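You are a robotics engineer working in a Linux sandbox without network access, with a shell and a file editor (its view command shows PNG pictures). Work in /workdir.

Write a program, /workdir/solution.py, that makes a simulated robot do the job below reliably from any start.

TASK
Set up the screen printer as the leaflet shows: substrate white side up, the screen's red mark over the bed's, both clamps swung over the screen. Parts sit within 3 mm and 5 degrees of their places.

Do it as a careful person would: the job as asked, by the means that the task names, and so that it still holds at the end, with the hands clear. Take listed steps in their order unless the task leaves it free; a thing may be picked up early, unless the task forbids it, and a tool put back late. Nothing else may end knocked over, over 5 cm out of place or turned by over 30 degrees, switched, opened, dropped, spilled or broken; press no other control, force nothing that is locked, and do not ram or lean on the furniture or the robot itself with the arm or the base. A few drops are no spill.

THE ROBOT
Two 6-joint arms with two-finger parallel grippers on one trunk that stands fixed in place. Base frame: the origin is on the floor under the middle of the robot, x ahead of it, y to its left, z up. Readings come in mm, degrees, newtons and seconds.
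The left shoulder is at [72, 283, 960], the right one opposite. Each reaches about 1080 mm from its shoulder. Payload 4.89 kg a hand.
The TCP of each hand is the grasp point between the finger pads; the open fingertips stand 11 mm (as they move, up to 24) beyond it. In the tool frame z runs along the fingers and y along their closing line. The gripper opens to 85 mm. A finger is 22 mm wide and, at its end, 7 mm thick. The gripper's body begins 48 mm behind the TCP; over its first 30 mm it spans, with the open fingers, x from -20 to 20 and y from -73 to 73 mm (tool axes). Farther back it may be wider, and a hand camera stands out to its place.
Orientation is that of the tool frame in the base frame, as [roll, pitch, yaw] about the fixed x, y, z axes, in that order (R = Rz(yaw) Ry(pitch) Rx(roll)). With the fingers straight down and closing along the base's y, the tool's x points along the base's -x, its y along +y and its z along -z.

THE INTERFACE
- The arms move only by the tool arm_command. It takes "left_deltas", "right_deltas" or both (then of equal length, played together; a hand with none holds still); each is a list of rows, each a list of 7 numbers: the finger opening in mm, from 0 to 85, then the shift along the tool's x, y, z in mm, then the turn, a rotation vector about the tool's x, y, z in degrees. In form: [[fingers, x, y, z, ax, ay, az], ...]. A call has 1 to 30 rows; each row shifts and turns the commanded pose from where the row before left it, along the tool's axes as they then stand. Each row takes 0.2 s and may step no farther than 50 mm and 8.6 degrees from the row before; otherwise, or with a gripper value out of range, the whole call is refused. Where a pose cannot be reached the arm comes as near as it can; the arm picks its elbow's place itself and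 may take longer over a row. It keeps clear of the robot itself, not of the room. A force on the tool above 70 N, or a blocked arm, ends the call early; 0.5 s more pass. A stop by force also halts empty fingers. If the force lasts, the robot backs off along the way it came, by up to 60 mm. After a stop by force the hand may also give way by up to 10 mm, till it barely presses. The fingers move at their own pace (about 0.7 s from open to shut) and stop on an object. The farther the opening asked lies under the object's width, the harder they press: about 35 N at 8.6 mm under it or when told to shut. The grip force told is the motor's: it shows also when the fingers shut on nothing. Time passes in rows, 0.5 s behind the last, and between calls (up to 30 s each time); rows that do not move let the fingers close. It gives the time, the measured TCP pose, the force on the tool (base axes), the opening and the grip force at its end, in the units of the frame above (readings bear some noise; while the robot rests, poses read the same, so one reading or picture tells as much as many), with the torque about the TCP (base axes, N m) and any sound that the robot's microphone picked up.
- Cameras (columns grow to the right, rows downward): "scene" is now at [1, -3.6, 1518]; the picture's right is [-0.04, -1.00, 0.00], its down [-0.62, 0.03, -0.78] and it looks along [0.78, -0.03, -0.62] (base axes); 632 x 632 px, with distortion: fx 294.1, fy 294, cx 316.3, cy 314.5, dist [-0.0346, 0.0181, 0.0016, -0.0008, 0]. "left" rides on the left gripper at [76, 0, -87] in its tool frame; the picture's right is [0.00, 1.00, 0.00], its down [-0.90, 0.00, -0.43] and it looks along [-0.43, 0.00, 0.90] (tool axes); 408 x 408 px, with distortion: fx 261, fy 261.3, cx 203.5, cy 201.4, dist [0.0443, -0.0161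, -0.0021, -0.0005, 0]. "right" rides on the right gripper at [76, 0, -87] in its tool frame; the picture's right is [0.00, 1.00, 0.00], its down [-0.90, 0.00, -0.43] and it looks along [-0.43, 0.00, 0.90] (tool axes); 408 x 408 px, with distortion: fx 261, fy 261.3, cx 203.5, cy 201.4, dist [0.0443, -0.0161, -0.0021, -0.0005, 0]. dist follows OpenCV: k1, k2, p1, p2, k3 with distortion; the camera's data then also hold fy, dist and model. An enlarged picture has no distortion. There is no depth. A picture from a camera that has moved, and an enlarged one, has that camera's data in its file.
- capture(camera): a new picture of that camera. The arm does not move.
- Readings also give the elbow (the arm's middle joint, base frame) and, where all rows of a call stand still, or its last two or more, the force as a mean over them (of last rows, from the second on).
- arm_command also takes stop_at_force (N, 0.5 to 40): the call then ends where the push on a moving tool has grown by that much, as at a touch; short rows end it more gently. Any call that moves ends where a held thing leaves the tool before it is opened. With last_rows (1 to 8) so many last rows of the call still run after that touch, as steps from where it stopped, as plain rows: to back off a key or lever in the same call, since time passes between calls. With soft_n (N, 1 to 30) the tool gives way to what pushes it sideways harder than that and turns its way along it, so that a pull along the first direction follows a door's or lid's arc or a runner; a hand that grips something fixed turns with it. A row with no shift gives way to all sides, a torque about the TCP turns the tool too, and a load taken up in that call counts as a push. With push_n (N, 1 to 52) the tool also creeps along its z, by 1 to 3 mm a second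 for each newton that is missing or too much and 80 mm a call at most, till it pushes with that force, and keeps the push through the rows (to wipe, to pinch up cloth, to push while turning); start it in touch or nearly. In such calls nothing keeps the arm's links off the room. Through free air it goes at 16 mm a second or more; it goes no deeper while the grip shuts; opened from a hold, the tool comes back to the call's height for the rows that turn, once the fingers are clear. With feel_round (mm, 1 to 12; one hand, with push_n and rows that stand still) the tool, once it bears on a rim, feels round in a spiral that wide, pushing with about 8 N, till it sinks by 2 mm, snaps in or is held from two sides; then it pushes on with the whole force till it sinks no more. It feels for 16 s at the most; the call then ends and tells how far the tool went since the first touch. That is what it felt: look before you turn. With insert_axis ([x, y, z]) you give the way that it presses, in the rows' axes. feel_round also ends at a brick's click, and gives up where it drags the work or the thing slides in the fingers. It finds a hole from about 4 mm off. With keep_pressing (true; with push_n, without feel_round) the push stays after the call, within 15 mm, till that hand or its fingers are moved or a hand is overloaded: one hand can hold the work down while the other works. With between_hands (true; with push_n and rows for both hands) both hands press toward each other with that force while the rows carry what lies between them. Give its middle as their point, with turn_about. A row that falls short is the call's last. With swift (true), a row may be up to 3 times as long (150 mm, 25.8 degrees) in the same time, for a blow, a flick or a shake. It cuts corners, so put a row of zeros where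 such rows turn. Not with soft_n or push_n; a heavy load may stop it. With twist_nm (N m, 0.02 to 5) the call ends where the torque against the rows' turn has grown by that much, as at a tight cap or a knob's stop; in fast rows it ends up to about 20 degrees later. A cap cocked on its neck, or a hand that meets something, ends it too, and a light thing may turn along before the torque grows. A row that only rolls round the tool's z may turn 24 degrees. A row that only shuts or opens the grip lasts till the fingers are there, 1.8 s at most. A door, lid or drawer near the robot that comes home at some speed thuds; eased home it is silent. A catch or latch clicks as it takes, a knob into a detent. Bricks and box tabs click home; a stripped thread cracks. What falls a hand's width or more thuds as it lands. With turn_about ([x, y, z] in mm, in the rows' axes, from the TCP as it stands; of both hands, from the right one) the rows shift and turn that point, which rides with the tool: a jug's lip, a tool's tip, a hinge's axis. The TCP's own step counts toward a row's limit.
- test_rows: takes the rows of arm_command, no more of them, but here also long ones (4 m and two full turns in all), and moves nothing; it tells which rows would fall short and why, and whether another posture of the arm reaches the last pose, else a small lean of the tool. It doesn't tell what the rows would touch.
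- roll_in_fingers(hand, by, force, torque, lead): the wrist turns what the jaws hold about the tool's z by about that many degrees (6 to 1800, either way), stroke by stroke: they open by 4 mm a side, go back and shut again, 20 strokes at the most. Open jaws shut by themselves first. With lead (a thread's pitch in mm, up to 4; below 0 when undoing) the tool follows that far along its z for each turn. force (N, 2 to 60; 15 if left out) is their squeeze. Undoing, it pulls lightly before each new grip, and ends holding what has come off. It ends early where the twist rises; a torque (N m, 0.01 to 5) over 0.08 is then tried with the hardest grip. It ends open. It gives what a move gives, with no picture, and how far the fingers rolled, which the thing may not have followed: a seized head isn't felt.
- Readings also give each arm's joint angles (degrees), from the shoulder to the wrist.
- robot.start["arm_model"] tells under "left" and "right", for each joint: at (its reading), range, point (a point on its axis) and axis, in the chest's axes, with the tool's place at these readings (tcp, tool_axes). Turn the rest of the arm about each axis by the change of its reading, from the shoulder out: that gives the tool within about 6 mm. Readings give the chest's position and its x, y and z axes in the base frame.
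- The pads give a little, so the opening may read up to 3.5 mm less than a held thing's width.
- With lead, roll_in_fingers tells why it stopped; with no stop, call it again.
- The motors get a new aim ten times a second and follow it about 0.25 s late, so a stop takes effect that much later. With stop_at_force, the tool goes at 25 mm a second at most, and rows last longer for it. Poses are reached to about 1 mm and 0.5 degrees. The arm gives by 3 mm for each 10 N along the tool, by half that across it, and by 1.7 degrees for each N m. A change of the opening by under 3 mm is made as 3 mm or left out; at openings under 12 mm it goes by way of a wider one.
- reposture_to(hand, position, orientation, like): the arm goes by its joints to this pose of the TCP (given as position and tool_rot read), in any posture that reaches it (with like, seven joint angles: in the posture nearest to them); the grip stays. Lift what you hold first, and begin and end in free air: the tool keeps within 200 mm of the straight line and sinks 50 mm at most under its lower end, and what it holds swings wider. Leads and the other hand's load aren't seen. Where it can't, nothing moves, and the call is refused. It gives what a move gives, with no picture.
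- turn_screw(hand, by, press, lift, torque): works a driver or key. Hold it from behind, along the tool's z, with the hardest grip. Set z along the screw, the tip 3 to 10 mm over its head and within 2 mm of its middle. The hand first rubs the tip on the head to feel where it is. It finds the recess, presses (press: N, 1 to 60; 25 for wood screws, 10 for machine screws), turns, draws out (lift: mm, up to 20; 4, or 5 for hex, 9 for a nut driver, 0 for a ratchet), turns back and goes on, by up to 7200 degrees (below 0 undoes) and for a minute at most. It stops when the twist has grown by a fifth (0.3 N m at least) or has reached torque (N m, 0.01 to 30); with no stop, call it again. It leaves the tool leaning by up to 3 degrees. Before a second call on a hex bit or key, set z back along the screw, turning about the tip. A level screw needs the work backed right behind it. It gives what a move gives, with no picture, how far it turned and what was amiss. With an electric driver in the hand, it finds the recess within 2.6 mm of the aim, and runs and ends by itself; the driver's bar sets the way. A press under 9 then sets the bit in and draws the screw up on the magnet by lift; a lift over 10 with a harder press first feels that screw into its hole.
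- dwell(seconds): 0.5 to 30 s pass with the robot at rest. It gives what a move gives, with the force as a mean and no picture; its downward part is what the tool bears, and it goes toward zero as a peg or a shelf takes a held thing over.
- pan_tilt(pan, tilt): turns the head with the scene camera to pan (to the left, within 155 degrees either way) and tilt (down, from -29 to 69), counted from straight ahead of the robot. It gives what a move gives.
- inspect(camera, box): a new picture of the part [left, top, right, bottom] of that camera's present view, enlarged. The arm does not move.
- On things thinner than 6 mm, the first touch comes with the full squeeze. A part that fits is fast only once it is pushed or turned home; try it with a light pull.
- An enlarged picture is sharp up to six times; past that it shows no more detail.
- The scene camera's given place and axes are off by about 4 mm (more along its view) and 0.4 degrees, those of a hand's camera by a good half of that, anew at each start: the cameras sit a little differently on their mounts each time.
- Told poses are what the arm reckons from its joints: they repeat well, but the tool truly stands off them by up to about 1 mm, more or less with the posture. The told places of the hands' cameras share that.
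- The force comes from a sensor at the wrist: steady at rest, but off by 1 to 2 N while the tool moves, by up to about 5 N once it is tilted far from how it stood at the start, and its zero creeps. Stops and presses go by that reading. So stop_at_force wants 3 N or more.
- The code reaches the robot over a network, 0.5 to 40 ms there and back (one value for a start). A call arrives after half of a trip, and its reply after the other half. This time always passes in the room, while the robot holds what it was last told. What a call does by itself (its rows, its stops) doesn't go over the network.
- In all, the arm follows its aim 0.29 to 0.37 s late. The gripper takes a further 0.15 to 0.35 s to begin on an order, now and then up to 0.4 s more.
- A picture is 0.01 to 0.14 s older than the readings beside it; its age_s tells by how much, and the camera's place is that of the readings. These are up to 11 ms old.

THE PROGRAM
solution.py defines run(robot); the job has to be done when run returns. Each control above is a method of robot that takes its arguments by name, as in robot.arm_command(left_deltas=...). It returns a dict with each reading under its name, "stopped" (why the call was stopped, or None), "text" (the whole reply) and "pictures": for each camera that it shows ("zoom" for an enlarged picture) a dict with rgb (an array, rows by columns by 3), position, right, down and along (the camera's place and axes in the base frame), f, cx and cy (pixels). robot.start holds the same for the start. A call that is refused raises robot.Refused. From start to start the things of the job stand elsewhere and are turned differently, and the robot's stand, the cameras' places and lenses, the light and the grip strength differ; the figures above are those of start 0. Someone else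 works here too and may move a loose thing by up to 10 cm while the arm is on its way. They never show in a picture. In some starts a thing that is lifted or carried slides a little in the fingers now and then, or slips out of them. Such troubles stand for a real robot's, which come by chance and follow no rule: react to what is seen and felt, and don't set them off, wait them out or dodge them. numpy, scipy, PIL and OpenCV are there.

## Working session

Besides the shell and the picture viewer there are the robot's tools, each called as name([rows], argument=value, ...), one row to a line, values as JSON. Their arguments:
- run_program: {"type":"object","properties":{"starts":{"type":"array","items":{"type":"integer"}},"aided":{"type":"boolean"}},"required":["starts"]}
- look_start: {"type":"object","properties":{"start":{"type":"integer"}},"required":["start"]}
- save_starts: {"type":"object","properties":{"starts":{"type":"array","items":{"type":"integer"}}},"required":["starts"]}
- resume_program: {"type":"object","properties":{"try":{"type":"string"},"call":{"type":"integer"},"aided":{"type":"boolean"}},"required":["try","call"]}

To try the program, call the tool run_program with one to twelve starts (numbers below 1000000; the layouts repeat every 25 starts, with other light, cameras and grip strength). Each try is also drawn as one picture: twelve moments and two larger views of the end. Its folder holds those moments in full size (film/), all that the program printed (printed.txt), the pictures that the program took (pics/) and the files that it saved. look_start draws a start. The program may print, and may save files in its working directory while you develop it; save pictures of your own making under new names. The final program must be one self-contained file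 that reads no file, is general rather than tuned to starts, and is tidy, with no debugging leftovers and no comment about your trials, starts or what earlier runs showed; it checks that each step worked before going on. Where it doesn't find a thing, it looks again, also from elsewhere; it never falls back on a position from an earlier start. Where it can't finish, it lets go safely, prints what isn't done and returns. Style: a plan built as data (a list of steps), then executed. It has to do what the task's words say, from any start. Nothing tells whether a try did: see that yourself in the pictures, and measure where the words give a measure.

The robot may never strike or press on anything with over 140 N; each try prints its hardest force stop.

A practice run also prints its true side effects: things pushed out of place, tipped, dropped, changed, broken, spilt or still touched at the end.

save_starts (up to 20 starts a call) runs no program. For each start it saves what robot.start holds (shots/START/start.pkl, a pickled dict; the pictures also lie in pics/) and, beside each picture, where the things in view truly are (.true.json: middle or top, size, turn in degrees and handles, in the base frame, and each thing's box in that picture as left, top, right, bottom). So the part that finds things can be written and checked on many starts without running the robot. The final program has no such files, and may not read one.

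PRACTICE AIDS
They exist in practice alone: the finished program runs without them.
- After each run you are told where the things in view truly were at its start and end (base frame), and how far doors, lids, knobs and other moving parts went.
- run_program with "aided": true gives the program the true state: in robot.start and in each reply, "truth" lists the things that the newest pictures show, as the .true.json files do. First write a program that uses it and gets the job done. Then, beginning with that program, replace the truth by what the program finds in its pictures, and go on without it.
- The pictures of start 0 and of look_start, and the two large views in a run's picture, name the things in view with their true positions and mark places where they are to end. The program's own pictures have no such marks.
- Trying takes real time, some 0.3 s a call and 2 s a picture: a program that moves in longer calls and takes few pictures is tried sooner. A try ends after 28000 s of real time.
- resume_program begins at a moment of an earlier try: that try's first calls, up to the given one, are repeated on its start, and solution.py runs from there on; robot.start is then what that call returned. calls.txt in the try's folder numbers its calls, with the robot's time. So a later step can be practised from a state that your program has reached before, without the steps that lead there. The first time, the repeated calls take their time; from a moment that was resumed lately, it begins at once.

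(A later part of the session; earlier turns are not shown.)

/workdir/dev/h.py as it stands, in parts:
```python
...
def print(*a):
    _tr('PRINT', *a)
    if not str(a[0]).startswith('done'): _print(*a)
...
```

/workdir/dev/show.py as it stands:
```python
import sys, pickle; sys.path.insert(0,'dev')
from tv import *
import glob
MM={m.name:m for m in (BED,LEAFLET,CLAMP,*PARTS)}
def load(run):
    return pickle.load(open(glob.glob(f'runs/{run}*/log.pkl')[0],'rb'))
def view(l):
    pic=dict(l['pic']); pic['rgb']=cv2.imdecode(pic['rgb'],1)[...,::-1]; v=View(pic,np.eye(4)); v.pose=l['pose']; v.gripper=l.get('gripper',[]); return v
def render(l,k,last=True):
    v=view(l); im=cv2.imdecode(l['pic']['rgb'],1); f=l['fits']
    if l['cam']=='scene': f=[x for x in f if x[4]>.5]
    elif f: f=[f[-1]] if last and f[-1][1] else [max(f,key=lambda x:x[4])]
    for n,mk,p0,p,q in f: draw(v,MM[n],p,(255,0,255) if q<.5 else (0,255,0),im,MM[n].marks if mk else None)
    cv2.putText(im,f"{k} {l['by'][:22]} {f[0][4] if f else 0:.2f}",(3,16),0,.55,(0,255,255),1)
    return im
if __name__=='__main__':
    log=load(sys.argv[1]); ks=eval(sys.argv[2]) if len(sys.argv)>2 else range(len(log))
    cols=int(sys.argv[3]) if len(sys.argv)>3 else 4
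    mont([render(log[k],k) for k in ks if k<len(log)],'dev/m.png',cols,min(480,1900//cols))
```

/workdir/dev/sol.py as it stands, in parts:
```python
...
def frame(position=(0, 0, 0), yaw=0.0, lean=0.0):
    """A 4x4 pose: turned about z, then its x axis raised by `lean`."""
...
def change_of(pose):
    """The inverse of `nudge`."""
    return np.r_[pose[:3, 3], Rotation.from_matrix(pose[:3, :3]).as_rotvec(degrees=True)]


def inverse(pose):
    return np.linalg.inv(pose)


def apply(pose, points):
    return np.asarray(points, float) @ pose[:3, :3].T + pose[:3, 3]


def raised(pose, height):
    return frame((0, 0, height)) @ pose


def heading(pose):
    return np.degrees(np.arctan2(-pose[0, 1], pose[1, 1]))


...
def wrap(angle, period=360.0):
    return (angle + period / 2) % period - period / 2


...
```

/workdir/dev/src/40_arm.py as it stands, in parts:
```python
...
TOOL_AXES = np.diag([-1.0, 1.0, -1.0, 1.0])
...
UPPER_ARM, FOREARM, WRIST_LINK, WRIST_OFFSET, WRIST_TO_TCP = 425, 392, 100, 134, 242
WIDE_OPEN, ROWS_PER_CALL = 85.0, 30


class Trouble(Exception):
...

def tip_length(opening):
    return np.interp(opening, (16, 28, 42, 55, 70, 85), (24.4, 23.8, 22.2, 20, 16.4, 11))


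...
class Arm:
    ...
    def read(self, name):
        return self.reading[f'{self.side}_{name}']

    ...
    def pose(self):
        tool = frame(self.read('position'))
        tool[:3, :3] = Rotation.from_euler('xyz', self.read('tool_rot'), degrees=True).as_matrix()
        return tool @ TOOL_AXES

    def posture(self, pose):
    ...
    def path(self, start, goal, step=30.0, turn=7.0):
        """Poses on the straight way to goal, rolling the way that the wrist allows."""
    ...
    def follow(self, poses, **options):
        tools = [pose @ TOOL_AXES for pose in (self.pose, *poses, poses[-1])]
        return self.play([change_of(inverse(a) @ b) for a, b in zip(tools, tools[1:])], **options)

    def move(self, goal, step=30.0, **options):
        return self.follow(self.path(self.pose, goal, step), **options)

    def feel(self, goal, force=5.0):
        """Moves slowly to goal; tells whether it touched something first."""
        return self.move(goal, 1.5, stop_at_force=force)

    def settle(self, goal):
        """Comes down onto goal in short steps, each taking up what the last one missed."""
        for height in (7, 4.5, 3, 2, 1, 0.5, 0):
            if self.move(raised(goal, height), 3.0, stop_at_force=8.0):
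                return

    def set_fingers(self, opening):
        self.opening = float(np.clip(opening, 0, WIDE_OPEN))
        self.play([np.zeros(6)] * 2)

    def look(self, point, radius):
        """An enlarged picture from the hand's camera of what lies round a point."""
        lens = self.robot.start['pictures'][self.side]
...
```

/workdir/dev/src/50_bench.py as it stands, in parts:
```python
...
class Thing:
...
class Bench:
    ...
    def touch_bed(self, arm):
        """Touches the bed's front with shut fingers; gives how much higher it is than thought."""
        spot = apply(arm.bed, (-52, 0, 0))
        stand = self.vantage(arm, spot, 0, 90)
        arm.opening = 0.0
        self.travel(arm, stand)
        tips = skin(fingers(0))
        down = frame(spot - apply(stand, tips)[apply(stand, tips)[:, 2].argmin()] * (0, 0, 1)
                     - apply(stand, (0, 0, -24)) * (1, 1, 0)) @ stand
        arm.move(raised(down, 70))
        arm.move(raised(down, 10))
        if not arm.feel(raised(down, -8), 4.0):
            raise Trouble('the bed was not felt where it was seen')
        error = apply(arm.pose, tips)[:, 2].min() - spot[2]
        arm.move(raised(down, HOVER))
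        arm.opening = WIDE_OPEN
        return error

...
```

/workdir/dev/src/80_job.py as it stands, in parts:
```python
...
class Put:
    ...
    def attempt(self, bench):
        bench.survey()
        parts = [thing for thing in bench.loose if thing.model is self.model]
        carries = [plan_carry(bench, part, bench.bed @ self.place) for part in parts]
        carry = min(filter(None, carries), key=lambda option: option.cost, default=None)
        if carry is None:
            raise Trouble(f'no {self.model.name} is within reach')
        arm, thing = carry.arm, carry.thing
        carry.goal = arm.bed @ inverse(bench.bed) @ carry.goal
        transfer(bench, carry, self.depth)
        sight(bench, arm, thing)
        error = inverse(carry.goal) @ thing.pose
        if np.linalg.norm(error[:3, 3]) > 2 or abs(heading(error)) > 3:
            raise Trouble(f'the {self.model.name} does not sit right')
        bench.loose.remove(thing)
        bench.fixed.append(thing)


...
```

```bash
cd /workdir && cat > dev/t2.py <<'E'
from show import *
np.set_printoptions(precision=2)
out=pickle.load(open(glob.glob('runs/009*/st.pkl')[0],'rb')); P=out[0][1]
for tag,g,p,q in out:
    if tag!='up': print(tag, np.r_[g[:3,3]-P[:3,3],wrap(heading(g)-heading(P))], 'err',p[:3,3]-g[:3,3],change_of(p@inverse(g))[3:],[x for i,x in enumerate(q) if i!=2])
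E
python dev/t2.py
```

```text
start [0. 0. 0. 0.] err [0.2 0.7 0.1] [0.05 0.08 0.23] [13.6, 42.8, 70.6, 123.8, 79.1, -45.7]
ax0 [0.3 0.  0.  0. ] err [0. 1. 0.] [0.13 0.03 0.23] [13.6, 42.8, 70.6, 123.9, 79.1, -45.5]
ax0 [0.6 0.  0.  0. ] err [-0.3  0.9  0.1] [0.13 0.03 0.23] [13.6, 42.8, 70.6, 123.9, 79.1, -45.5]
ax0 [0.9 0.  0.  0. ] err [0.5 0.9 0.1] [0.13 0.03 0.23] [13.6, 43.0, 70.4, 123.8, 79.1, -45.6]
ax0 [1.2 0.  0.  0. ] err [0.2 0.9 0.2] [0.13 0.03 0.23] [13.6, 43.0, 70.4, 123.8, 79.1, -45.6]
ax0 [1.5 0.  0.  0. ] err [-0.1  0.9  0.2] [0.13 0.03 0.23] [13.6, 43.0, 70.4, 123.8, 79.1, -45.6]
ax0 [1.8 0.  0.  0. ] err [-0.4  0.9  0.2] [0.13 0.03 0.23] [13.6, 43.0, 70.4, 123.8, 79.1, -45.6]
ax0 [2.1 0.  0.  0. ] err [ 0.4  1.  -0.1] [0.13 0.03 0.23] [13.6, 43.1, 70.2, 123.7, 79.1, -45.6]
ax0 [1.8 0.  0.  0. ] err [0.7 1.  0. ] [0.13 0.03 0.23] [13.6, 43.1, 70.2, 123.7, 79.1, -45.6]
ax0 [1.5 0.  0.  0. ] err [-0.1  0.9  0.2] [0.13 0.03 0.23] [13.6, 42.9, 70.4, 123.8, 79.1, -45.6]
ax0 [1.2 0.  0.  0. ] err [0.2 0.9 0.1] [0.13 0.03 0.23] [13.6, 43.0, 70.4, 123.8, 79.1, -45.6]
ax0 [0.9 0.  0.  0. ] err [0.5 0.9 0.1] [0.13 0.03 0.23] [13.6, 43.0, 70.4, 123.8, 79.1, -45.6]
ax0 [0.6 0.  0.  0. ] err [-0.1  0.8  0.3] [0.13 0.03 0.23] [13.6, 42.8, 70.6, 123.9, 79.1, -45.6]
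ax0 [0.3 0.  0.  0. ] err [0.2 0.8 0.2] [0.13 0.03 0.23] [13.6, 42.8, 70.6, 123.9, 79.1, -45.6]
ax0 [0. 0. 0. 0.] err [0.5 0.8 0.2] [0.13 0.03 0.23] [13.6, 42.8, 70.6, 123.9, 79.1, -45.6]
ax0 [-0.3  0.   0.   0. ] err [0.8 0.8 0.2] [0.13 0.03 0.23] [13.6, 42.8, 70.6, 123.9, 79.1, -45.6]
ax0 [-0.6  0.   0.   0. ] err [-0.2  0.9  0.1] [0.13 0.03 0.23] [13.6, 42.7, 70.8, 124.0, 79.1, -45.5]
ax1 [-0.6  0.3  0.   0. ] err [-0.1  0.6  0. ] [0.13 0.03 0.23] [13.6, 42.7, 70.8, 124.0, 79.1, -45.5]
ax1 [-0.6  0.6  0.   0. ] err [-0.2  1.3  0.2] [0.13 0.03 0.23] [13.7, 42.8, 70.7, 124.0, 79.1, -45.5]
ax1 [-0.6  0.9  0.   0. ] err [-0.2  0.9  0.3] [0.13 0.03 0.23] [13.7, 42.8, 70.7, 124.0, 79.1, -45.5]
ax1 [-0.6  1.2  0.   0. ] err [-0.1  1.8  0.1] [0.13 0.03 0.23] [13.8, 42.8, 70.6, 123.9, 79.1, -45.4]
ax1 [-0.6  1.5  0.   0. ] err [-0.1  1.5  0.1] [0.13 0.03 0.23] [13.8, 42.8, 70.6, 123.9, 79.1, -45.4]
ax1 [-0.6  1.8  0.   0. ] err [-0.1  1.2  0.1] [0.13 0.03 0.23] [13.8, 42.8, 70.6, 123.9, 79.1, -45.4]
ax1 [-0.6  2.1  0.   0. ] err [0.1 1.9 0.2] [0.13 0.03 0.23] [13.9, 42.9, 70.5, 123.9, 79.1, -45.3]
ax1 [-0.6  1.8  0.   0. ] err [-0.   1.2  0.1] [0.13 0.03 0.23] [13.8, 42.8, 70.6, 123.9, 79.1, -45.4]
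ax1 [-0.6  1.5  0.   0. ] err [-0.   1.5  0.1] [0.13 0.03 0.23] [13.8, 42.8, 70.6, 123.9, 79.1, -45.4]
ax1 [-0.6  1.2  0.   0. ] err [-0.   1.8  0.1] [0.13 0.03 0.23] [13.8, 42.8, 70.6, 123.9, 79.1, -45.4]
ax1 [-0.6  0.9  0.   0. ] err [0.2 1.  0. ] [0.13 0.03 0.23] [13.7, 42.8, 70.7, 124.0, 79.1, -45.5]
ax1 [-0.6  0.6  0.   0. ] err [0.2 1.4 0. ] [0.13 0.03 0.23] [13.7, 42.8, 70.7, 124.0, 79.1, -45.5]
ax1 [-0.6  0.3  0.   0. ] err [0.2 1.6 0. ] [0.13 0.03 0.23] [13.7, 42.8, 70.7, 123.9, 79.1, -45.5]
ax1 [-0.6  0.   0.   0. ] err [0.1 0.8 0.1] [0.13 0.03 0.23] [13.6, 42.7, 70.8, 124.0, 79.1, -45.5]
ax1 [-0.6 -0.3  0.   0. ] err [0.1 1.1 0.1] [0.13 0.03 0.23] [13.6, 42.7, 70.8, 124.0, 79.1, -45.5]
ax1 [-0.6 -0.6  0.   0. ] err [0.1 1.4 0.1] [0.13 0.03 0.23] [13.6, 42.7, 70.8, 124.0, 79.1, -45.5]
ax2 [-0.6 -0.6  0.3  0. ] err [ 0.1  1.5 -0.2] [0.13 0.03 0.23] [13.6, 42.7, 70.8, 124.0, 79.1, -45.5]
ax2 [-0.6 -0.6  0.6  0. ] err [-0.   1.6  0.5] [0.13 0.03 0.23] [13.6, 42.7, 70.8, 123.9, 79.1, -45.5]
ax2 [-0.6 -0.6  0.9  0. ] err [-0.1  1.6  0.1] [0.13 0.03 0.23] [13.6, 42.7, 70.8, 123.9, 79.1, -45.5]
ax2 [-0.6 -0.6  1.2  0. ] err [-0.1  1.6 -0.2] [0.13 0.03 0.23] [13.6, 42.7, 70.8, 123.9, 79.1, -45.5]
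ax2 [-0.6 -0.6  1.5  0. ] err [-0.   1.6  0.8] [0.13 0.03 0.23] [13.6, 42.6, 70.7, 123.7, 79.1, -45.5]
ax2 [-0.6 -0.6  1.8  0. ] err [-0.1  1.6  0.3] [0.13 0.03 0.23] [13.6, 42.6, 70.7, 123.7, 79.1, -45.5]
ax2 [-0.6 -0.6  2.1  0. ] err [-0.1  1.6  0. ] [0.13 0.03 0.23] [13.6, 42.6, 70.7, 123.7, 79.1, -45.5]
ax2 [-0.6 -0.6  1.8  0. ] err [-0.1  1.6  0.4] [0.13 0.03 0.23] [13.6, 42.6, 70.7, 123.7, 79.1, -45.5]
ax2 [-0.6 -0.6  1.5  0. ] err [-0.1  1.6  0.6] [0.13 0.03 0.23] [13.6, 42.6, 70.7, 123.7, 79.1, -45.5]
ax2 [-0.6 -0.6  1.2  0. ] err [-0.1  1.3 -0.2] [0.13 0.03 0.23] [13.6, 42.7, 70.8, 123.9, 79.1, -45.5]
ax2 [-0.6 -0.6  0.9  0. ] err [-0.1  1.3  0.2] [0.13 0.03 0.23] [13.6, 42.7, 70.8, 123.9, 79.1, -45.5]
ax2 [-0.6 -0.6  0.6  0. ] err [-0.1  1.3  0.5] [0.13 0.03 0.23] [13.6, 42.7, 70.8, 123.9, 79.1, -45.5]
ax2 [-0.6 -0.6  0.3  0. ] err [-0.1  1.3  0.8] [0.13 0.03 0.23] [13.6, 42.7, 70.8, 123.9, 79.1, -45.5]
ax2 [-0.6 -0.6  0.   0. ] err [-0.1  1.7 -0.2] [0.13 0.03 0.23] [13.6, 42.7, 70.8, 124.0, 79.1, -45.5]
ax2 [-0.6 -0.6 -0.3  0. ] err [-0.1  1.7  0.3] [0.13 0.03 0.23] [13.6, 42.7, 70.8, 124.0, 79.1, -45.5]
ax2 [-0.6 -0.6 -0.6  0. ] err [-0.1  1.7  0.6] [0.13 0.03 0.23] [13.6, 42.7, 70.8, 124.0, 79.1, -45.5]
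ax5 [-0.6  -0.6  -0.6   0.15] err [-0.1  1.7  0.6] [0.13 0.03 0.08] [13.6, 42.7, 70.8, 124.0, 79.1, -45.5]
ax5 [-0.6 -0.6 -0.6  0.3] err [-0.1  1.7  0.6] [ 0.13  0.03 -0.07] [13.6, 42.7, 70.8, 124.0, 79.1, -45.5]
ax5 [-0.6  -0.6  -0.6   0.45] err [-0.1  1.7  0.6] [ 0.13  0.03 -0.22] [13.6, 42.7, 70.8, 124.0, 79.1, -45.5]
ax5 [-0.6 -0.6 -0.6  0.6] err [ 0.3  1.3 -0.4] [0.13 0.04 0.13] [13.6, 42.8, 70.8, 123.9, 79.0, -46.1]
ax5 [-0.6  -0.6  -0.6   0.75] err [ 0.3  1.4 -0.3] [ 0.13  0.04 -0.02] [13.6, 42.8, 70.8, 123.9, 79.0, -46.1]
ax5 [-0.6 -0.6 -0.6  0.9] err [ 0.3  1.4 -0.3] [ 0.13  0.04 -0.17] [13.6, 42.8, 70.8, 123.9, 79.0, -46.1]
ax5 [-0.6  -0.6  -0.6   1.05] err [ 0.3  1.3 -0.3] [0.13 0.04 0.18] [13.6, 42.8, 70.7, 123.8, 78.9, -46.6]
ax5 [-0.6 -0.6 -0.6  0.9] err [ 0.3  1.4 -0.4] [0.13 0.04 0.33] [13.6, 42.8, 70.7, 123.8, 78.9, -46.6]
ax5 [-0.6  -0.6  -0.6   0.75] err [ 0.2  1.4 -0.4] [ 0.13  0.04 -0.02] [13.6, 42.8, 70.8, 123.9, 79.0, -46.1]
ax5 [-0.6 -0.6 -0.6  0.6] err [ 0.3  1.3 -0.3] [0.13 0.04 0.13] [13.6, 42.8, 70.8, 123.9, 79.0, -46.1]
ax5 [-0.6  -0.6  -0.6   0.45] err [ 0.3  1.3 -0.4] [0.13 0.03 0.28] [13.6, 42.8, 70.8, 123.9, 79.0, -46.1]
ax5 [-0.6 -0.6 -0.6  0.3] err [ 0.2  1.3 -0.4] [ 0.13  0.03 -0.07] [13.6, 42.8, 70.9, 124.1, 79.1, -45.5]
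ax5 [-0.6  -0.6  -0.6   0.15] err [ 0.3  1.3 -0.3] [0.13 0.03 0.08] [13.6, 42.8, 70.9, 124.1, 79.1, -45.5]
ax5 [-0.6 -0.6 -0.6  0. ] err [ 0.3  1.3 -0.4] [0.13 0.03 0.23] [13.6, 42.8, 70.9, 124.1, 79.1, -45.5]
ax5 [-0.6  -0.6  -0.6  -0.15] err [ 0.3  1.3 -0.4] [0.13 0.03 0.38] [13.6, 42.8, 70.9, 124.1, 79.1, -45.5]
ax5 [-0.6 -0.6 -0.6 -0.3] err [ 0.2  1.3 -0.4] [ 0.14  0.03 -0.07] [13.7, 42.7, 71.0, 124.2, 79.2, -45.0]
from(0, 0, 10) [0. 0. 0. 0.] err [-0.4  0.9 -0.2] [0.05 0.08 0.23] [13.6, 42.8, 70.7, 123.9, 79.1, -45.5]
from(0, 0, 3) [0. 0. 0. 0.] err [-0.3  0.8  0. ] [0.05 0.08 0.23] [13.6, 42.8, 70.7, 123.9, 79.1, -45.5]
from(3, 3, 3) [0. 0. 0. 0.] err [-0.5  0.7  0.2] [0.13 0.03 0.23] [13.6, 42.7, 70.8, 123.9, 79.1, -45.5]
from(-3, -3, 3) [0. 0. 0. 0.] err [-0.3  0.7  0.3] [0.05 0.08 0.23] [13.6, 42.7, 70.8, 123.9, 79.1, -45.5]
from(0, 0, 10) [0. 0. 0. 0.] err [-0.5  0.8  0. ] [0.05 0.08 0.23] [13.6, 42.7, 70.8, 123.9, 79.1, -45.5]
from(0, 0, 3) [0. 0. 0. 0.] err [-0.3  1.9 -0.4] [0.05 0.08 0.23] [13.7, 42.8, 70.7, 123.9, 79.1, -45.5]
from(3, 3, 3) [0. 0. 0. 0.] err [-0.2  0.6  0. ] [0.13 0.03 0.23] [13.6, 42.8, 70.8, 123.9, 79.1, -45.6]
from(-3, -3, 3) [0. 0. 0. 0.] err [-0.1  1.6 -0.3] [0.05 0.08 0.23] [13.7, 42.8, 70.6, 123.9, 79.1, -45.5]
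slow [0. 0. 0. 0.] err [-0.2  1.3  0. ] [0.05 0.08 0.23] [13.7, 42.8, 70.6, 123.9, 79.1, -45.5]
dwell [0. 0. 0. 0.] err [-0.2  1.4  0.1] [0.05 0.08 0.23] [13.7, 42.8, 70.6, 123.9, 79.1, -45.5]
dy0.2 [0.2 0.2 0.  0. ] err [-0.6  1.3 -0.5] [0.05 0.08 0.23] [13.7, 42.8, 70.7, 123.9, 79.1, -45.5]
dy0.4 [0.4 0.4 0.  0. ] err [-1.   1.  -0.2] [0.05 0.08 0.23] [13.7, 42.8, 70.7, 123.9, 79.1, -45.5]
dy0.6 [0.6 0.6 0.  0. ] err [-0.2  0.8 -0.5] [0.05 0.08 0.13] [13.7, 42.9, 70.5, 123.8, 79.1, -45.5]
dy0.8 [0.8 0.8 0.  0. ] err [-0.5  0.9 -0.4] [0.05 0.08 0.23] [13.7, 42.9, 70.5, 123.8, 79.1, -45.5]
dy1.0 [1. 1. 0. 0.] err [ 0.1  0.2 -0.3] [0.05 0.08 0.23] [13.7, 43.0, 70.4, 123.8, 79.1, -45.5]
```

```bash
cd /workdir
python - <<'E'
p='dev/src/40_arm.py'; s=open(p).read()
a=s.index("    def move(self, goal"); b=s.index("    def set_fingers")
s=s[:a]+'''    def move(self, goal, step=30.0, **options):
        """Goes to the pose nearest to goal that lies whole motor steps from the present one."""
        here = np.r_[self.read('position'), self.read('tool_rot')]
        turn = Rotation.from_matrix((goal @ TOOL_AXES)[:3, :3]).as_euler('xyz', degrees=True)
        change = np.r_[goal[:3, 3] - here[:3], wrap(turn - here[3:])]
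        there = here + np.round(change / MOTOR_STEP) * MOTOR_STEP
        return self.follow(self.path(self.pose, hand_pose(there[:3], there[3:]), step), **options)

    def feel(self, goal, force=5.0):
        """Moves slowly to goal; tells whether it touched something first."""
        return self.move(goal, 1.5, stop_at_force=force)

    def settle(self, goal):
        """Comes down onto goal in short steps, each taking up what the last one missed."""
        for height in (4, 2, 0):
            if self.move(raised(goal, height), 3.0, stop_at_force=8.0):
                return

'''+s[b:]
s=s.replace('''        tool = frame(self.read('position'))
        tool[:3, :3] = Rotation.from_euler('xyz', self.read('tool_rot'), degrees=True).as_matrix()
        return tool @ TOOL_AXES
''','''        return hand_pose(self.read('position'), self.read('tool_rot'))
''')
s=s.replace('''def tip_length(''','''def hand_pose(position, angles):
    tool = frame(position)
    tool[:3, :3] = Rotation.from_euler('xyz', angles, degrees=True).as_matrix()
    return tool @ TOOL_AXES


def tip_length(''',1)
s=s.replace("WIDE_OPEN, ROWS_PER_CALL = 85.0, 30\n","WIDE_OPEN, ROWS_PER_CALL = 85.0, 30\nMOTOR_STEP = np.array([1, 1, 1, 0.5, 0.5, 0.5])\n")
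open(p,'w').write(s)
p='dev/src/80_job.py'; s=open(p).read()
s=s.replace('''        bench.loose.remove(thing)
        bench.fixed.append(thing)''','''        bench.loose.remove(thing)
        bench.fixed.append(Thing(self.model, bench.bed @ self.place))''')
open(p,'w').write(s)
p='dev/src/50_bench.py'; s=open(p).read()
s=s.replace('''        arm.move(raised(down, 70))
''','''        arm.move(raised(down, 70))
        arm.look(apply(arm.pose, (0, 0, -15)), 25)
''')
open(p,'w').write(s)
E
dev/build.sh dev/h.py
```

```text
(no output)
```

run_program(starts=[5])

```text
start 5: the program ran to its end; ended at 384 s after 226 calls; force stops 0; side effects: none; picture: runs/010_start5/film.png
truly, at the start (base frame, mm): vacuum nest middle [970.0, -267.0, 746.0], turned -135.0 degrees; blank substrate middle [648.0, -123.0, 745.0], turned -143.0 degrees; spacer middle [674.0, -49.0, 751.0], turned -17.0 degrees; spacer middle [765.0, 170.0, 751.0], turned 24.0 degrees; spacer middle [716.0, 176.0, 751.0], turned 119.0 degrees; spacer middle [612.0, 146.0, 751.0], turned 18.0 degrees; printing screen middle [877.0, 223.0, 747.0], turned -72.0 degrees; squeegee middle [616.0, -239.0, 756.0], turned 121.0 degrees; paste pot middle [814.0, -162.0, 758.0], turned 13.0 degrees; left swing clamp middle [776.0, 92.0, 803.0], turned to 0.0 degrees (shut 0.0, open 90.0); right swing clamp middle [776.0, -92.0, 803.0], turned to 0.0 degrees (shut 0.0, open 90.0); red probe middle [649.0, -384.0, 749.0], turned 0.0 degrees; red probe middle [649.0, -426.0, 749.0], turned 0.0 degrees
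truly, at the end (base frame, mm): vacuum nest middle [785.0, -1.0, 762.0], turned -90.0 degrees; blank substrate middle [785.0, -1.0, 771.0], turned -90.0 degrees; spacer middle [818.0, -55.0, 764.0], turned -2.0 degrees; spacer middle [800.0, -76.0, 764.0], turned -141.0 degrees; spacer middle [839.0, -62.0, 767.0], turned 100.0 degrees; spacer middle [839.0, 62.0, 767.0], turned 19.0 degrees; printing screen middle [877.0, 223.0, 747.0], turned -72.0 degrees; squeegee middle [616.0, -239.0, 756.0], turned 121.0 degrees; paste pot middle [814.0, -162.0, 758.0], turned 13.0 degrees; red probe middle [649.0, -510.0, 749.0], turned 0.0 degrees; red probe middle [649.0, -468.0, 749.0], turned 0.0 degrees; thumb nut middle [660.0, -572.0, 747.0], turned -90.0 degrees; red probe middle [649.0, -426.0, 749.0], turned 0.0 degrees; red probe middle [649.0, -384.0, 749.0], turned 0.0 degrees; needle guard middle [660.0, -660.0, 753.0], turned -90.0 degrees
truly, parts that move: left swing clamp turns from 0 (shut) to 90 (open) degrees: 0 at the start, 0 to 0 on the way, 0 at the end; right swing clamp turns from 0 (shut) to 90 (open) degrees: 0 at the start, 0 to 0 on the way, 0 at the end
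spacer on pin 2: the spacer does not go in
spacer on pin 2: the spacer does not go in
spacer on pin 2: the spacer does not go in
sim 384s cpu 63s pics 57
```

```bash
cd /workdir && grep -v 'cmd\|pic' runs/010_start5/trace.txt | cut -c1-170 | head -60; awk '/done: spacer on pin 1/{f=1} f' runs/010_start5/trace.txt | cut -c1-170 | sed -n '18,50p'
```

```text
[40s 8c] touch 2.834894900651989 [784.02  -1.05 751.66   0.02   0.09  -0.09]
[40s 8c] CAL left [-0.62  0.62 -2.12 -0.03  0.28 -0.02] bed [784.04  -1.05 754.49   0.03   0.16  -0.08]
[73s 13c] touch -3.4704709736199675 [783.35  -0.81 759.1   -0.05   0.05  -0.25]
[73s 13c] CAL right [ 0.69 -4.52  1.59  0.19  0.09 -0.05] bed [783.34  -0.82 755.64  -0.09   0.09  -0.26]
[78s 34c] SURVEY [('spacer', 674, -49, 739, 0), ('te pot', 811, -161, 739, 0), ('spacer', 613, 145, 739, 0), ('ueegee', 615, -237, 739, 120), ('spacer', 764, 168, 739, 0)
[78s 35c] TAKE vacuum nest right w 54 cost 6.7 from [ 962.87 -266.85  765.94    0.    -22.     44.98] to [783.37  -2.27 782.46   0.09 -21.91  89.74]
[102s 35c]     fit vacuum nest q 1.00 [ 968.36 -267.31  739.74   -0.04    0.06   45.04] moved [-0.38  0.02  0.61 -0.04  0.06 -0.05]
[104s 35c]     fit vacuum nest q 1.00 [ 968.26 -267.48  740.08   -0.1     0.25   45.07] moved [-0.46  0.01  0.34 -0.1   0.25  0.01]
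[110s 35c]     fit vacuum nest q 1.00 [ 966.88 -265.85  739.82   -0.08    0.42   44.86] moved [ 0.19  2.13 -0.25  0.02  0.18 -0.21]
[110s 35c]   held [ 0.11  1.5  -0.52  0.04  0.42 -0.19]
[118s 35c]     fit vacuum nest q 0.86 [783.39   0.19 771.56   0.38  -0.06  89.86] moved [ 0.71  0.14  0.12 -0.01 -0.29  0.11]
[118s 35c]   held [ 0.68  1.64 -0.63  0.07  0.14 -0.09]
[121s 35c]   settled [-0.01  0.04 -0.79  0.15 -0.18  0.13]
[128s 36c]     fit vacuum nest q 0.99 [783.2   -1.18 756.22   0.01   0.09  89.7 ] moved [-0.33  0.01  0.58  0.01  0.09 -0.  ]
[128s 36c] PRINT done: nest in the bed's frame
[133s 36c] SURVEY [('spacer', 673, -49, 739, 0), ('te pot', 811, -161, 739, 0), ('spacer', 613, 145, 739, 0), ('ueegee', 615, -237, 739, 120), ('spacer', 764, 168, 739, 0
[133s 36c] TAKE substrate left w 42 cost 0.4 from [ 648.45 -122.36  765.32    0.      0.    -53.22] to [784.13  -1.07 790.69   0.03   0.16  -0.08]
[138s 36c]     fit substrate q 1.00 [ 647.92 -123.47  739.19    0.03   -0.01   37.13] moved [-0.01  0.    0.06  0.03 -0.01 -0.03]
[139s 36c]     fit substrate q 1.00 [ 647.91 -123.59  739.23   -0.      0.01   37.09] moved [-0.   -0.05  0.04 -0.    0.01 -0.06]
[145s 36c]     fit substrate q 1.00 [ 646.96 -124.13  739.05    0.01    0.14   37.  ] moved [-1.09  0.14 -0.18  0.01  0.13 -0.09]
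[145s 36c]   held [ 0.1  -0.69  0.34  0.06  0.01 -0.1 ]
[152s 36c]     fit substrate q 1.00 [782.72  -0.94 778.81   0.37  -0.27  89.76] moved [ 0.12  0.58 -0.34  0.16 -0.21  0.06]
[152s 36c]   held [-0.4  -0.67  0.    0.27  0.17 -0.04]
[155s 36c]   settled [-0.14 -0.3  -0.18  0.24  0.22 -0.16]
[162s 37c]     fit substrate q 1.00 [783.83  -0.83 764.61   0.04   0.01  89.79] moved [-0.    0.04  0.12  0.04  0.01 -0.01]
[162s 37c] PRINT done: substrate in the nest
[166s 37c] SURVEY [('spacer', 674, -49, 739, 0), ('te pot', 811, -161, 739, 0), ('spacer', 613, 145, 739, 0), ('ueegee', 615, -237, 739, 120), ('spacer', 764, 168, 739, 0
[166s 46c] TAKE spacer left w 16 cost 7.7 from [612.95 144.84 771.36   0.     0.   -15.  ] to [838.21  60.85 786.77  -0.01   0.16 -15.08]
[178s 46c]     fit spacer q 0.90 [611.04 146.09 738.95   0.     0.    -0.  ] moved [ 0.04 -0.01 -0.01  0.    0.    0.  ]
[180s 46c]     fit spacer q 1.00 [610.91 145.77 738.91   0.     0.01  -0.  ] moved [ 0.08  0.01 -0.04  0.    0.01  0.  ]
[186s 46c]     fit spacer q 1.00 [610.71 145.27 738.94  -0.04   0.16   0.  ] moved [-0.2  -0.5   0.03 -0.05  0.15  0.  ]
[186s 46c]   held [-0.37 -0.52 -0.26 -0.18  0.04 -0.2 ]
[192s 46c]     fit spacer q 1.00 [837.67  61.28 801.56   0.15   0.11   0.  ] moved [-0.23  0.12  0.02  0.03  0.1  -0.  ]
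[192s 46c]   held [-0.56 -0.46 -0.24 -0.18  0.15 -0.2 ]
[196s 46c]   settled [-0.37  0.44 -0.42  0.1  -0.14  0.08]
[207s 46c]     fit spacer q 0.93 [838.61  61.74 754.36   0.     0.    -0.08] moved [ 0.03 -0.01 -0.01  0.    0.    0.  ]
[207s 46c] PRINT done: spacer on pin 1
[212s 46c] SURVEY [('spacer', 673, -49, 739, 0), ('te pot', 811, -161, 739, 0), ('ueegee', 615, -237, 739, 120), ('spacer', 764, 168, 739, 0), ('spacer', 716, 174, 739, 0
[212s 52c] TAKE spacer right w 16 cost 7.6 from [673.46 -48.89 771.52   0.     0.    15.  ] to [837.11 -63.02 788.05  -0.06   0.11  14.74]
[221s 52c]     fit spacer q 0.93 [672.94 -49.07 739.15   0.    -0.     0.  ] moved [ 0.    0.05  0.03  0.   -0.    0.  ]
[223s 52c]     fit spacer q 1.00 [673.17 -48.75 739.25   0.    -0.02   0.  ] moved [-0.05 -0.01  0.1   0.   -0.02  0.  ]
[229s 52c]     fit spacer q 1.00 [673.37 -47.95 739.29   0.1   -0.01  -0.  ] moved [ 0.21  0.8   0.04  0.1   0.01 -0.  ]
[229s 52c]   held [ 0.35  1.04 -0.51  0.1  -0.04 -0.2 ]
[235s 52c]     fit spacer q 1.00 [836.37 -62.82 802.43   0.19  -0.14  -0.1 ] moved [-0.25  0.15  0.04  0.11 -0.22  0.  ]
[235s 52c]   held [ 0.01  1.22 -0.47  0.15 -0.29 -0.2 ]
[238s 52c]   settled [-0.42  0.19 -0.12 -0.26 -0.17  0.16]
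[241s 52c]     fit spacer q 1.00 [837.78 -62.95 802.28   0.21  -0.29  -0.1 ] moved [ 0.21 -0.03  0.06  0.02 -0.15 -0.  ]
[241s 52c]   held [ 0.12  1.14 -0.42  0.13 -0.43 -0.2 ]
[245s 52c]   settled [-0.7   0.15  0.23 -0.21 -0.41  0.16]
[248s 52c]     fit spacer q 1.00 [835.8  -63.91 803.45   0.28   0.21  -0.1 ] moved [ 0.05 -0.13  0.06  0.11 -0.42  0.  ]
[248s 52c]   held [-0.12  1.   -0.36  0.13 -0.87 -0.2 ]
[252s 52c]   settled [ 0.31  0.35  0.29 -0.14  0.09  0.16]
[255s 52c]     fit spacer q 1.00 [837.14 -62.29 802.39  -0.17   0.06  -0.09] moved [ 0.12  0.21  0.05  0.06 -0.11 -0.  ]
[255s 52c]   held [-0.02  1.15 -0.31  0.15 -1.   -0.2 ]
[258s 52c]   settled [-0.23 -0.18 -0.16 -0.08 -0.03  0.16]
[261s 52c] PRINT spacer on pin 2: the spacer does not go in
[268s 53c] SURVEY [('te pot', 811, -161, 739, 0), ('ueegee', 615, -237, 739, 120), ('spacer', 764, 168, 739, 0), ('spacer', 717, 174, 739, 0), ('screen', 876, 219, 739, 1
[268s 58c] TAKE spacer right w 16 cost 7.9 from [714.72 173.34 772.65  -0.    -8.    30.  ] to [835.12 -63.54 789.34  -0.06  -7.89  14.74]
[279s 58c]     fit spacer q 0.68 [715.91 176.71 739.     0.01  -0.01   0.  ] moved [ 0.1   0.13  0.04  0.01 -0.01  0.  ]
[281s 58c]     fit spacer q 0.55 [715.03 176.43 739.09   0.02  -0.03   0.  ] moved [-0.23 -0.16  0.09  0.02 -0.03 -0.  ]
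[229s 52c]     fit spacer q 1.00 [673.37 -47.95 739.29   0.1   -0.01  -0.  ] moved [ 0.21  0.8   0.04  0.1   0.01 -0.  ]
[229s 52c]   held [ 0.35  1.04 -0.51  0.1  -0.04 -0.2 ]
[231s 52c]    cmd 115 r 9  [673.5, -49.0, 877.1] [-180.0, 0.0, -164.8] F [0.0, 0.5, -1.0] op 15.1 19.1  
[233s 52c]    cmd 116 r 8  [837.7, -64.0, 893.1] [-180.0, -0.1, -164.9] F [-0.7, 0.2, -0.3] op 15.1 19.2  
[235s 52c]    cmd 117 r 5  [836.6, -64.1, 835.3] [-180.0, -0.1, -164.9] F [0.0, 0.2, 0.2] op 15.1 18.3  
[235s 52c]   pic 35 call 118 right zoom<look
[235s 52c]     fit spacer q 1.00 [836.37 -62.82 802.43   0.19  -0.14  -0.1 ] moved [-0.25  0.15  0.04  0.11 -0.22  0.  ]
[235s 52c]   held [ 0.01  1.22 -0.47  0.15 -0.29 -0.2 ]
[236s 52c]    cmd 119 r 4 {'stop_at_force': 8.0} [836.7, -63.8, 829.1] [179.9, -0.6, -164.9] F [-0.5, 0.2, 0.3] op 15.1 19.1  
[237s 52c]    cmd 120 r 2 {'stop_at_force': 8.0} [838.0, -64.2, 827.2] [-179.6, -0.8, -164.9] F [0.1, 0.5, -0.3] op 15.1 18.8  
[238s 52c]    cmd 121 r 2 {'stop_at_force': 8.0} [837.0, -64.0, 825.4] [-179.5, -0.3, -164.9] F [-0.3, 0.6, -0.1] op 15.1 19.0  
[238s 52c]   settled [-0.42  0.19 -0.12 -0.26 -0.17  0.16]
[240s 52c]    cmd 122 r 28 {'stop_at_force': 5.0} [836.9, -64.0, 823.3] [-179.5, -0.3, -164.9] F [-0.2, 0.4, 0.4] op 15.1 19.1 stopped in row 5 (right hand): the force on
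[241s 52c]    cmd 123 r 4  [837.8, -64.2, 835.1] [180.0, -0.1, -164.9] F [-0.4, -0.1, -0.6] op 15.1 18.7  
[241s 52c]   pic 36 call 124 right zoom<look
[241s 52c]     fit spacer q 1.00 [837.78 -62.95 802.28   0.21  -0.29  -0.1 ] moved [ 0.21 -0.03  0.06  0.02 -0.15 -0.  ]
[241s 52c]   held [ 0.12  1.14 -0.42  0.13 -0.43 -0.2 ]
[243s 52c]    cmd 125 r 4 {'stop_at_force': 8.0} [836.8, -63.9, 829.9] [179.9, -0.6, -164.9] F [0.0, 0.3, -0.6] op 15.1 19.0  
[244s 52c]    cmd 126 r 2 {'stop_at_force': 8.0} [836.9, -64.0, 827.6] [-179.6, -0.8, -164.9] F [0.2, 0.1, 0.0] op 15.1 19.0  
[245s 52c]    cmd 127 r 2 {'stop_at_force': 8.0} [836.6, -64.0, 825.7] [-179.5, -0.2, -164.9] F [0.3, 0.4, 0.3] op 15.1 18.8  
[245s 52c]   settled [-0.7   0.15  0.23 -0.21 -0.41  0.16]
[247s 52c]    cmd 128 r 28 {'stop_at_force': 5.0} [837.8, -63.5, 817.6] [-179.5, -0.2, -164.9] F [0.4, 1.4, -0.6] op 15.1 19.0 stopped in row 8 (right hand): the force on
[248s 52c]    cmd 129 r 5  [836.3, -65.0, 836.2] [179.8, -1.0, -164.9] F [-0.6, 0.3, -0.6] op 15.1 19.1  
[248s 52c]   pic 37 call 130 right zoom<look
[248s 52c]     fit spacer q 1.00 [835.8  -63.91 803.45   0.28   0.21  -0.1 ] moved [ 0.05 -0.13  0.06  0.11 -0.42  0.  ]
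[248s 52c]   held [-0.12  1.   -0.36  0.13 -0.87 -0.2 ]
[250s 52c]    cmd 131 r 4 {'stop_at_force': 8.0} [837.5, -63.6, 828.8] [-179.7, -1.1, -164.9] F [-0.3, 0.4, 0.3] op 15.1 19.0  
[251s 52c]    cmd 132 r 2 {'stop_at_force': 8.0} [837.6, -63.9, 827.5] [-179.7, -1.1, -164.9] F [-0.2, 0.5, 0.2] op 15.1 18.8  
[252s 52c]    cmd 133 r 2 {'stop_at_force': 8.0} [837.8, -63.6, 825.7] [-179.7, -1.1, -164.9] F [-0.2, 0.4, -0.6] op 15.1 18.2  
[252s 52c]   settled [ 0.31  0.35  0.29 -0.14  0.09  0.16]
[253s 52c]    cmd 134 r 28 {'stop_at_force': 5.0} [837.4, -64.6, 823.3] [-179.7, -1.1, -164.9] F [0.0, 0.3, 0.5] op 15.1 19.2 stopped in row 5 (right hand): the force on 
[255s 52c]    cmd 135 r 4  [837.5, -63.3, 835.1] [-179.7, -1.1, -164.9] F [-0.6, 0.3, -0.8] op 15.1 19.0  
[255s 52c]   pic 38 call 136 right zoom<look
```

```bash
cd /workdir && python dev/show.py 010 '[4,8,20,21,22,25,26,27,28,29,32,33,34,35,36]' 5
```

```text
(no output)
```

View /workdir/dev/m.png

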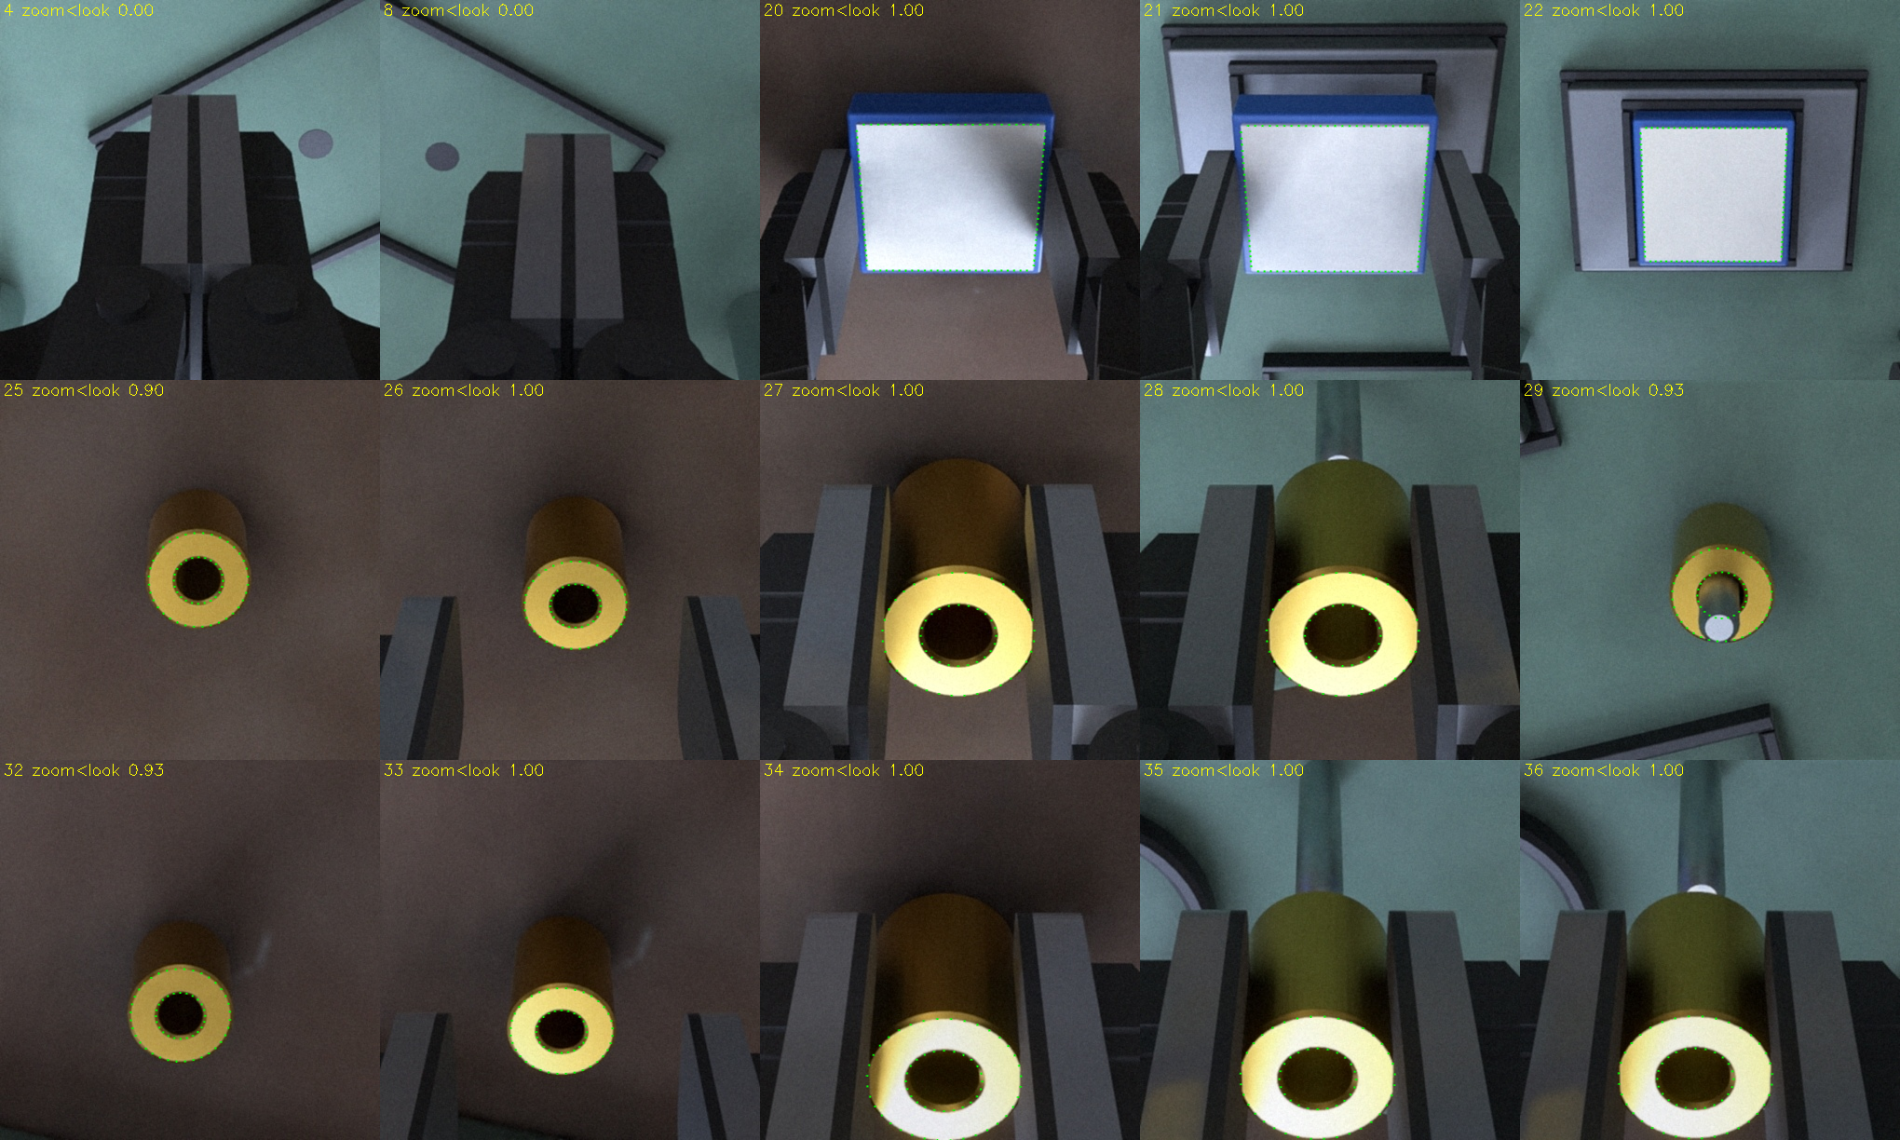

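```bash
cd /workdir && sed -n '119,124p' runs/010_start5/calls.txt | cut -c1-200; cat > solution.py <<'E'
import numpy as np
def run(robot):
    def c(rows,**kw):
        r=robot.arm_command(right_deltas=rows,**kw); print(r['clock'],r['right_position'],r['right_tool_rot'],r['right_wrist_force'],r['right_moment'],r['right_opening'],r['stopped'],'|',[l for l in r['text'].split('\n') if not l.startswith(('left','right','chest','head','clock'))]); return r
    z=[7,0,0,0,0,0,0]
    for k,(dx,dy) in enumerate(((0,0),(1,0),(0,1),(-1.5,1),(0,-2))):
        r=c([[7,dx,dy,0,0,0,0]]+[[7,0,0,1.5,0,0,0]]*6,stop_at_force=4)
        r=c([z]*2,push_n=8,feel_round=3)
        up=825.4-r['right_position'][2]; n=int(up/4)+1
        c([[7,0,0,-up/n,0,0,0]]*n+[z])
E
```

```text
119 236.2 s arm_command
120 237.2 s arm_command
121 238.2 s arm_command
122 239.8 s arm_command
123 241.2 s arm_command
124 241.2 s inspect
```

resume_program(try="runs/010_start5", call=121)

```text
start 5: the program ran to its end; ended at 292 s after 15 calls; force stops 0; side effects: print spacer is still touched; picture: runs/011_start5/film.png
truly, at the start (base frame, mm): vacuum nest middle [970.0, -267.0, 746.0], turned -135.0 degrees; blank substrate middle [648.0, -123.0, 745.0], turned -143.0 degrees; spacer middle [674.0, -49.0, 751.0], turned -17.0 degrees; spacer middle [765.0, 170.0, 751.0], turned 24.0 degrees; spacer middle [716.0, 176.0, 751.0], turned 119.0 degrees; spacer middle [612.0, 146.0, 751.0], turned 18.0 degrees; printing screen middle [877.0, 223.0, 747.0], turned -72.0 degrees; squeegee middle [616.0, -239.0, 756.0], turned 121.0 degrees; paste pot middle [814.0, -162.0, 758.0], turned 13.0 degrees; left swing clamp middle [776.0, 92.0, 803.0], turned to 0.0 degrees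 (shut 0.0, open 90.0); right swing clamp middle [776.0, -92.0, 803.0], turned to 0.0 degrees (shut 0.0, open 90.0); red probe middle [649.0, -384.0, 749.0], turned 0.0 degrees; red probe middle [649.0, -426.0, 749.0], turned 0.0 degrees
truly, at the end (base frame, mm): vacuum nest middle [785.0, -1.0, 762.0], turned -90.0 degrees; blank substrate middle [785.0, -1.0, 771.0], turned -90.0 degrees; spacer middle [839.0, -63.0, 805.0], turned -20.0 degrees; spacer middle [765.0, 170.0, 751.0], turned 24.0 degrees; spacer middle [716.0, 176.0, 751.0], turned 119.0 degrees; spacer middle [839.0, 62.0, 767.0], turned 19.0 degrees; printing screen middle [877.0, 223.0, 747.0], turned -72.0 degrees; squeegee middle [616.0, -239.0, 756.0], turned 121.0 degrees; paste pot middle [814.0, -162.0, 758.0], turned 13.0 degrees; right swing clamp middle [776.0, -92.0, 803.0], turned to 0.0 degrees (shut 0.0, open 90.0); left swing clamp middle [776.0, 92.0, 803.0], turned to 0.0 degrees (shut 0.0, open 90.0); screen printer leaflet middle [1082.0, 56.0, 873.0], turned -88.0 degrees
truly, parts that move: left swing clamp turns from 0 (shut) to 90 (open) degrees: 0 at the start, 0 to 0 on the way, 0 at the end; right swing clamp turns from 0 (shut) to 90 (open) degrees: 0 at the start, 0 to 0 on the way, 0 at the end
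 much as was asked; the commanded pose now lies on the row's line, as far along as the tool got"]
268.1 [838.9, -63.5, 787.4] [-179.7, 0.5, -164.9] [-0.1, 1.2, 1.0] [-0.11, 0.03, 0.01] 15.1 stopped in row 2 (right hand): it sank and bears again, or is held from two sides; the commanded pose is now the measured one | ['the right tool went since the first touch: [0.4, -2.3, -35.3]', 'stopped in row 2 (right hand): it sank and bears again, or is held from two sides; the commanded pose is now the measured one']
270.9 [838.8, -63.6, 824.8] [-179.6, 0.5, -164.9] [0.4, 0.4, -0.9] [-0.07, 0.06, -0.02] 15.1 None | []
272.6 [840.1, -61.8, 822.2] [-179.6, 0.5, -164.9] [-0.2, 0.3, 0.9] [-0.03, -0.03, 0.0] 15.1 stopped in row 6 (right hand): the force on the tool changed by as much as was asked; the commanded pose now lies on the row's line, as far along as the tool got | ["stopped in row 6 (right hand): the force on the tool changed by as much as was asked; the commanded pose now lies on the row's line, as far along as the tool got"]
279.8 [838.8, -62.9, 787.0] [-179.2, 1.0, -164.9] [0.2, -0.1, 0.1] [-0.02, 0.03, -0.01] 15.1 stopped in row 2 (right hand): it sank and bears again, or is held from two sides; the commanded pose is now the measured one | ['the right tool went since the first touch: [-1.4, -1.0, -35.4]', 'stopped in row 2 (right hand): it sank and bears again, or is held from two sides; the commanded pose is now the measured one']
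282.6 [838.0, -62.2, 825.0] [-179.2, 1.0, -164.9] [-0.2, -0.1, -0.8] [0.0, -0.04, -0.02] 15.1 None | []
284.3 [839.0, -64.2, 822.1] [-179.2, 1.0, -165.0] [-0.5, 0.6, 0.9] [-0.08, -0.03, 0.0] 15.1 stopped in row 6 (right hand): the force on the tool changed by as much as was asked; the commanded pose now lies on the row's line, as far along as the tool got | ["stopped in row 6 (right hand): the force on the tool changed by as much as was asked; the commanded pose now lies on the row's line, as far along as the tool got"]
289.7 [838.2, -63.5, 786.7] [-179.3, 1.0, -164.9] [-0.1, 0.2, 1.0] [-0.08, 0.01, 0.0] 15.1 stopped in row 2 (right hand): it sank and bears again, or is held from two sides; the commanded pose is now the measured one | ['the right tool went since the first touch: [-0.5, 0.8, -35.3]', 'stopped in row 2 (right hand): it sank and bears again, or is held from two sides; the commanded pose is now the measured one']
292.5 [838.5, -63.6, 825.2] [-179.3, 1.0, -164.9] [-0.2, 0.3, -0.6] [-0.06, -0.03, -0.03] 15.1 None | []
```

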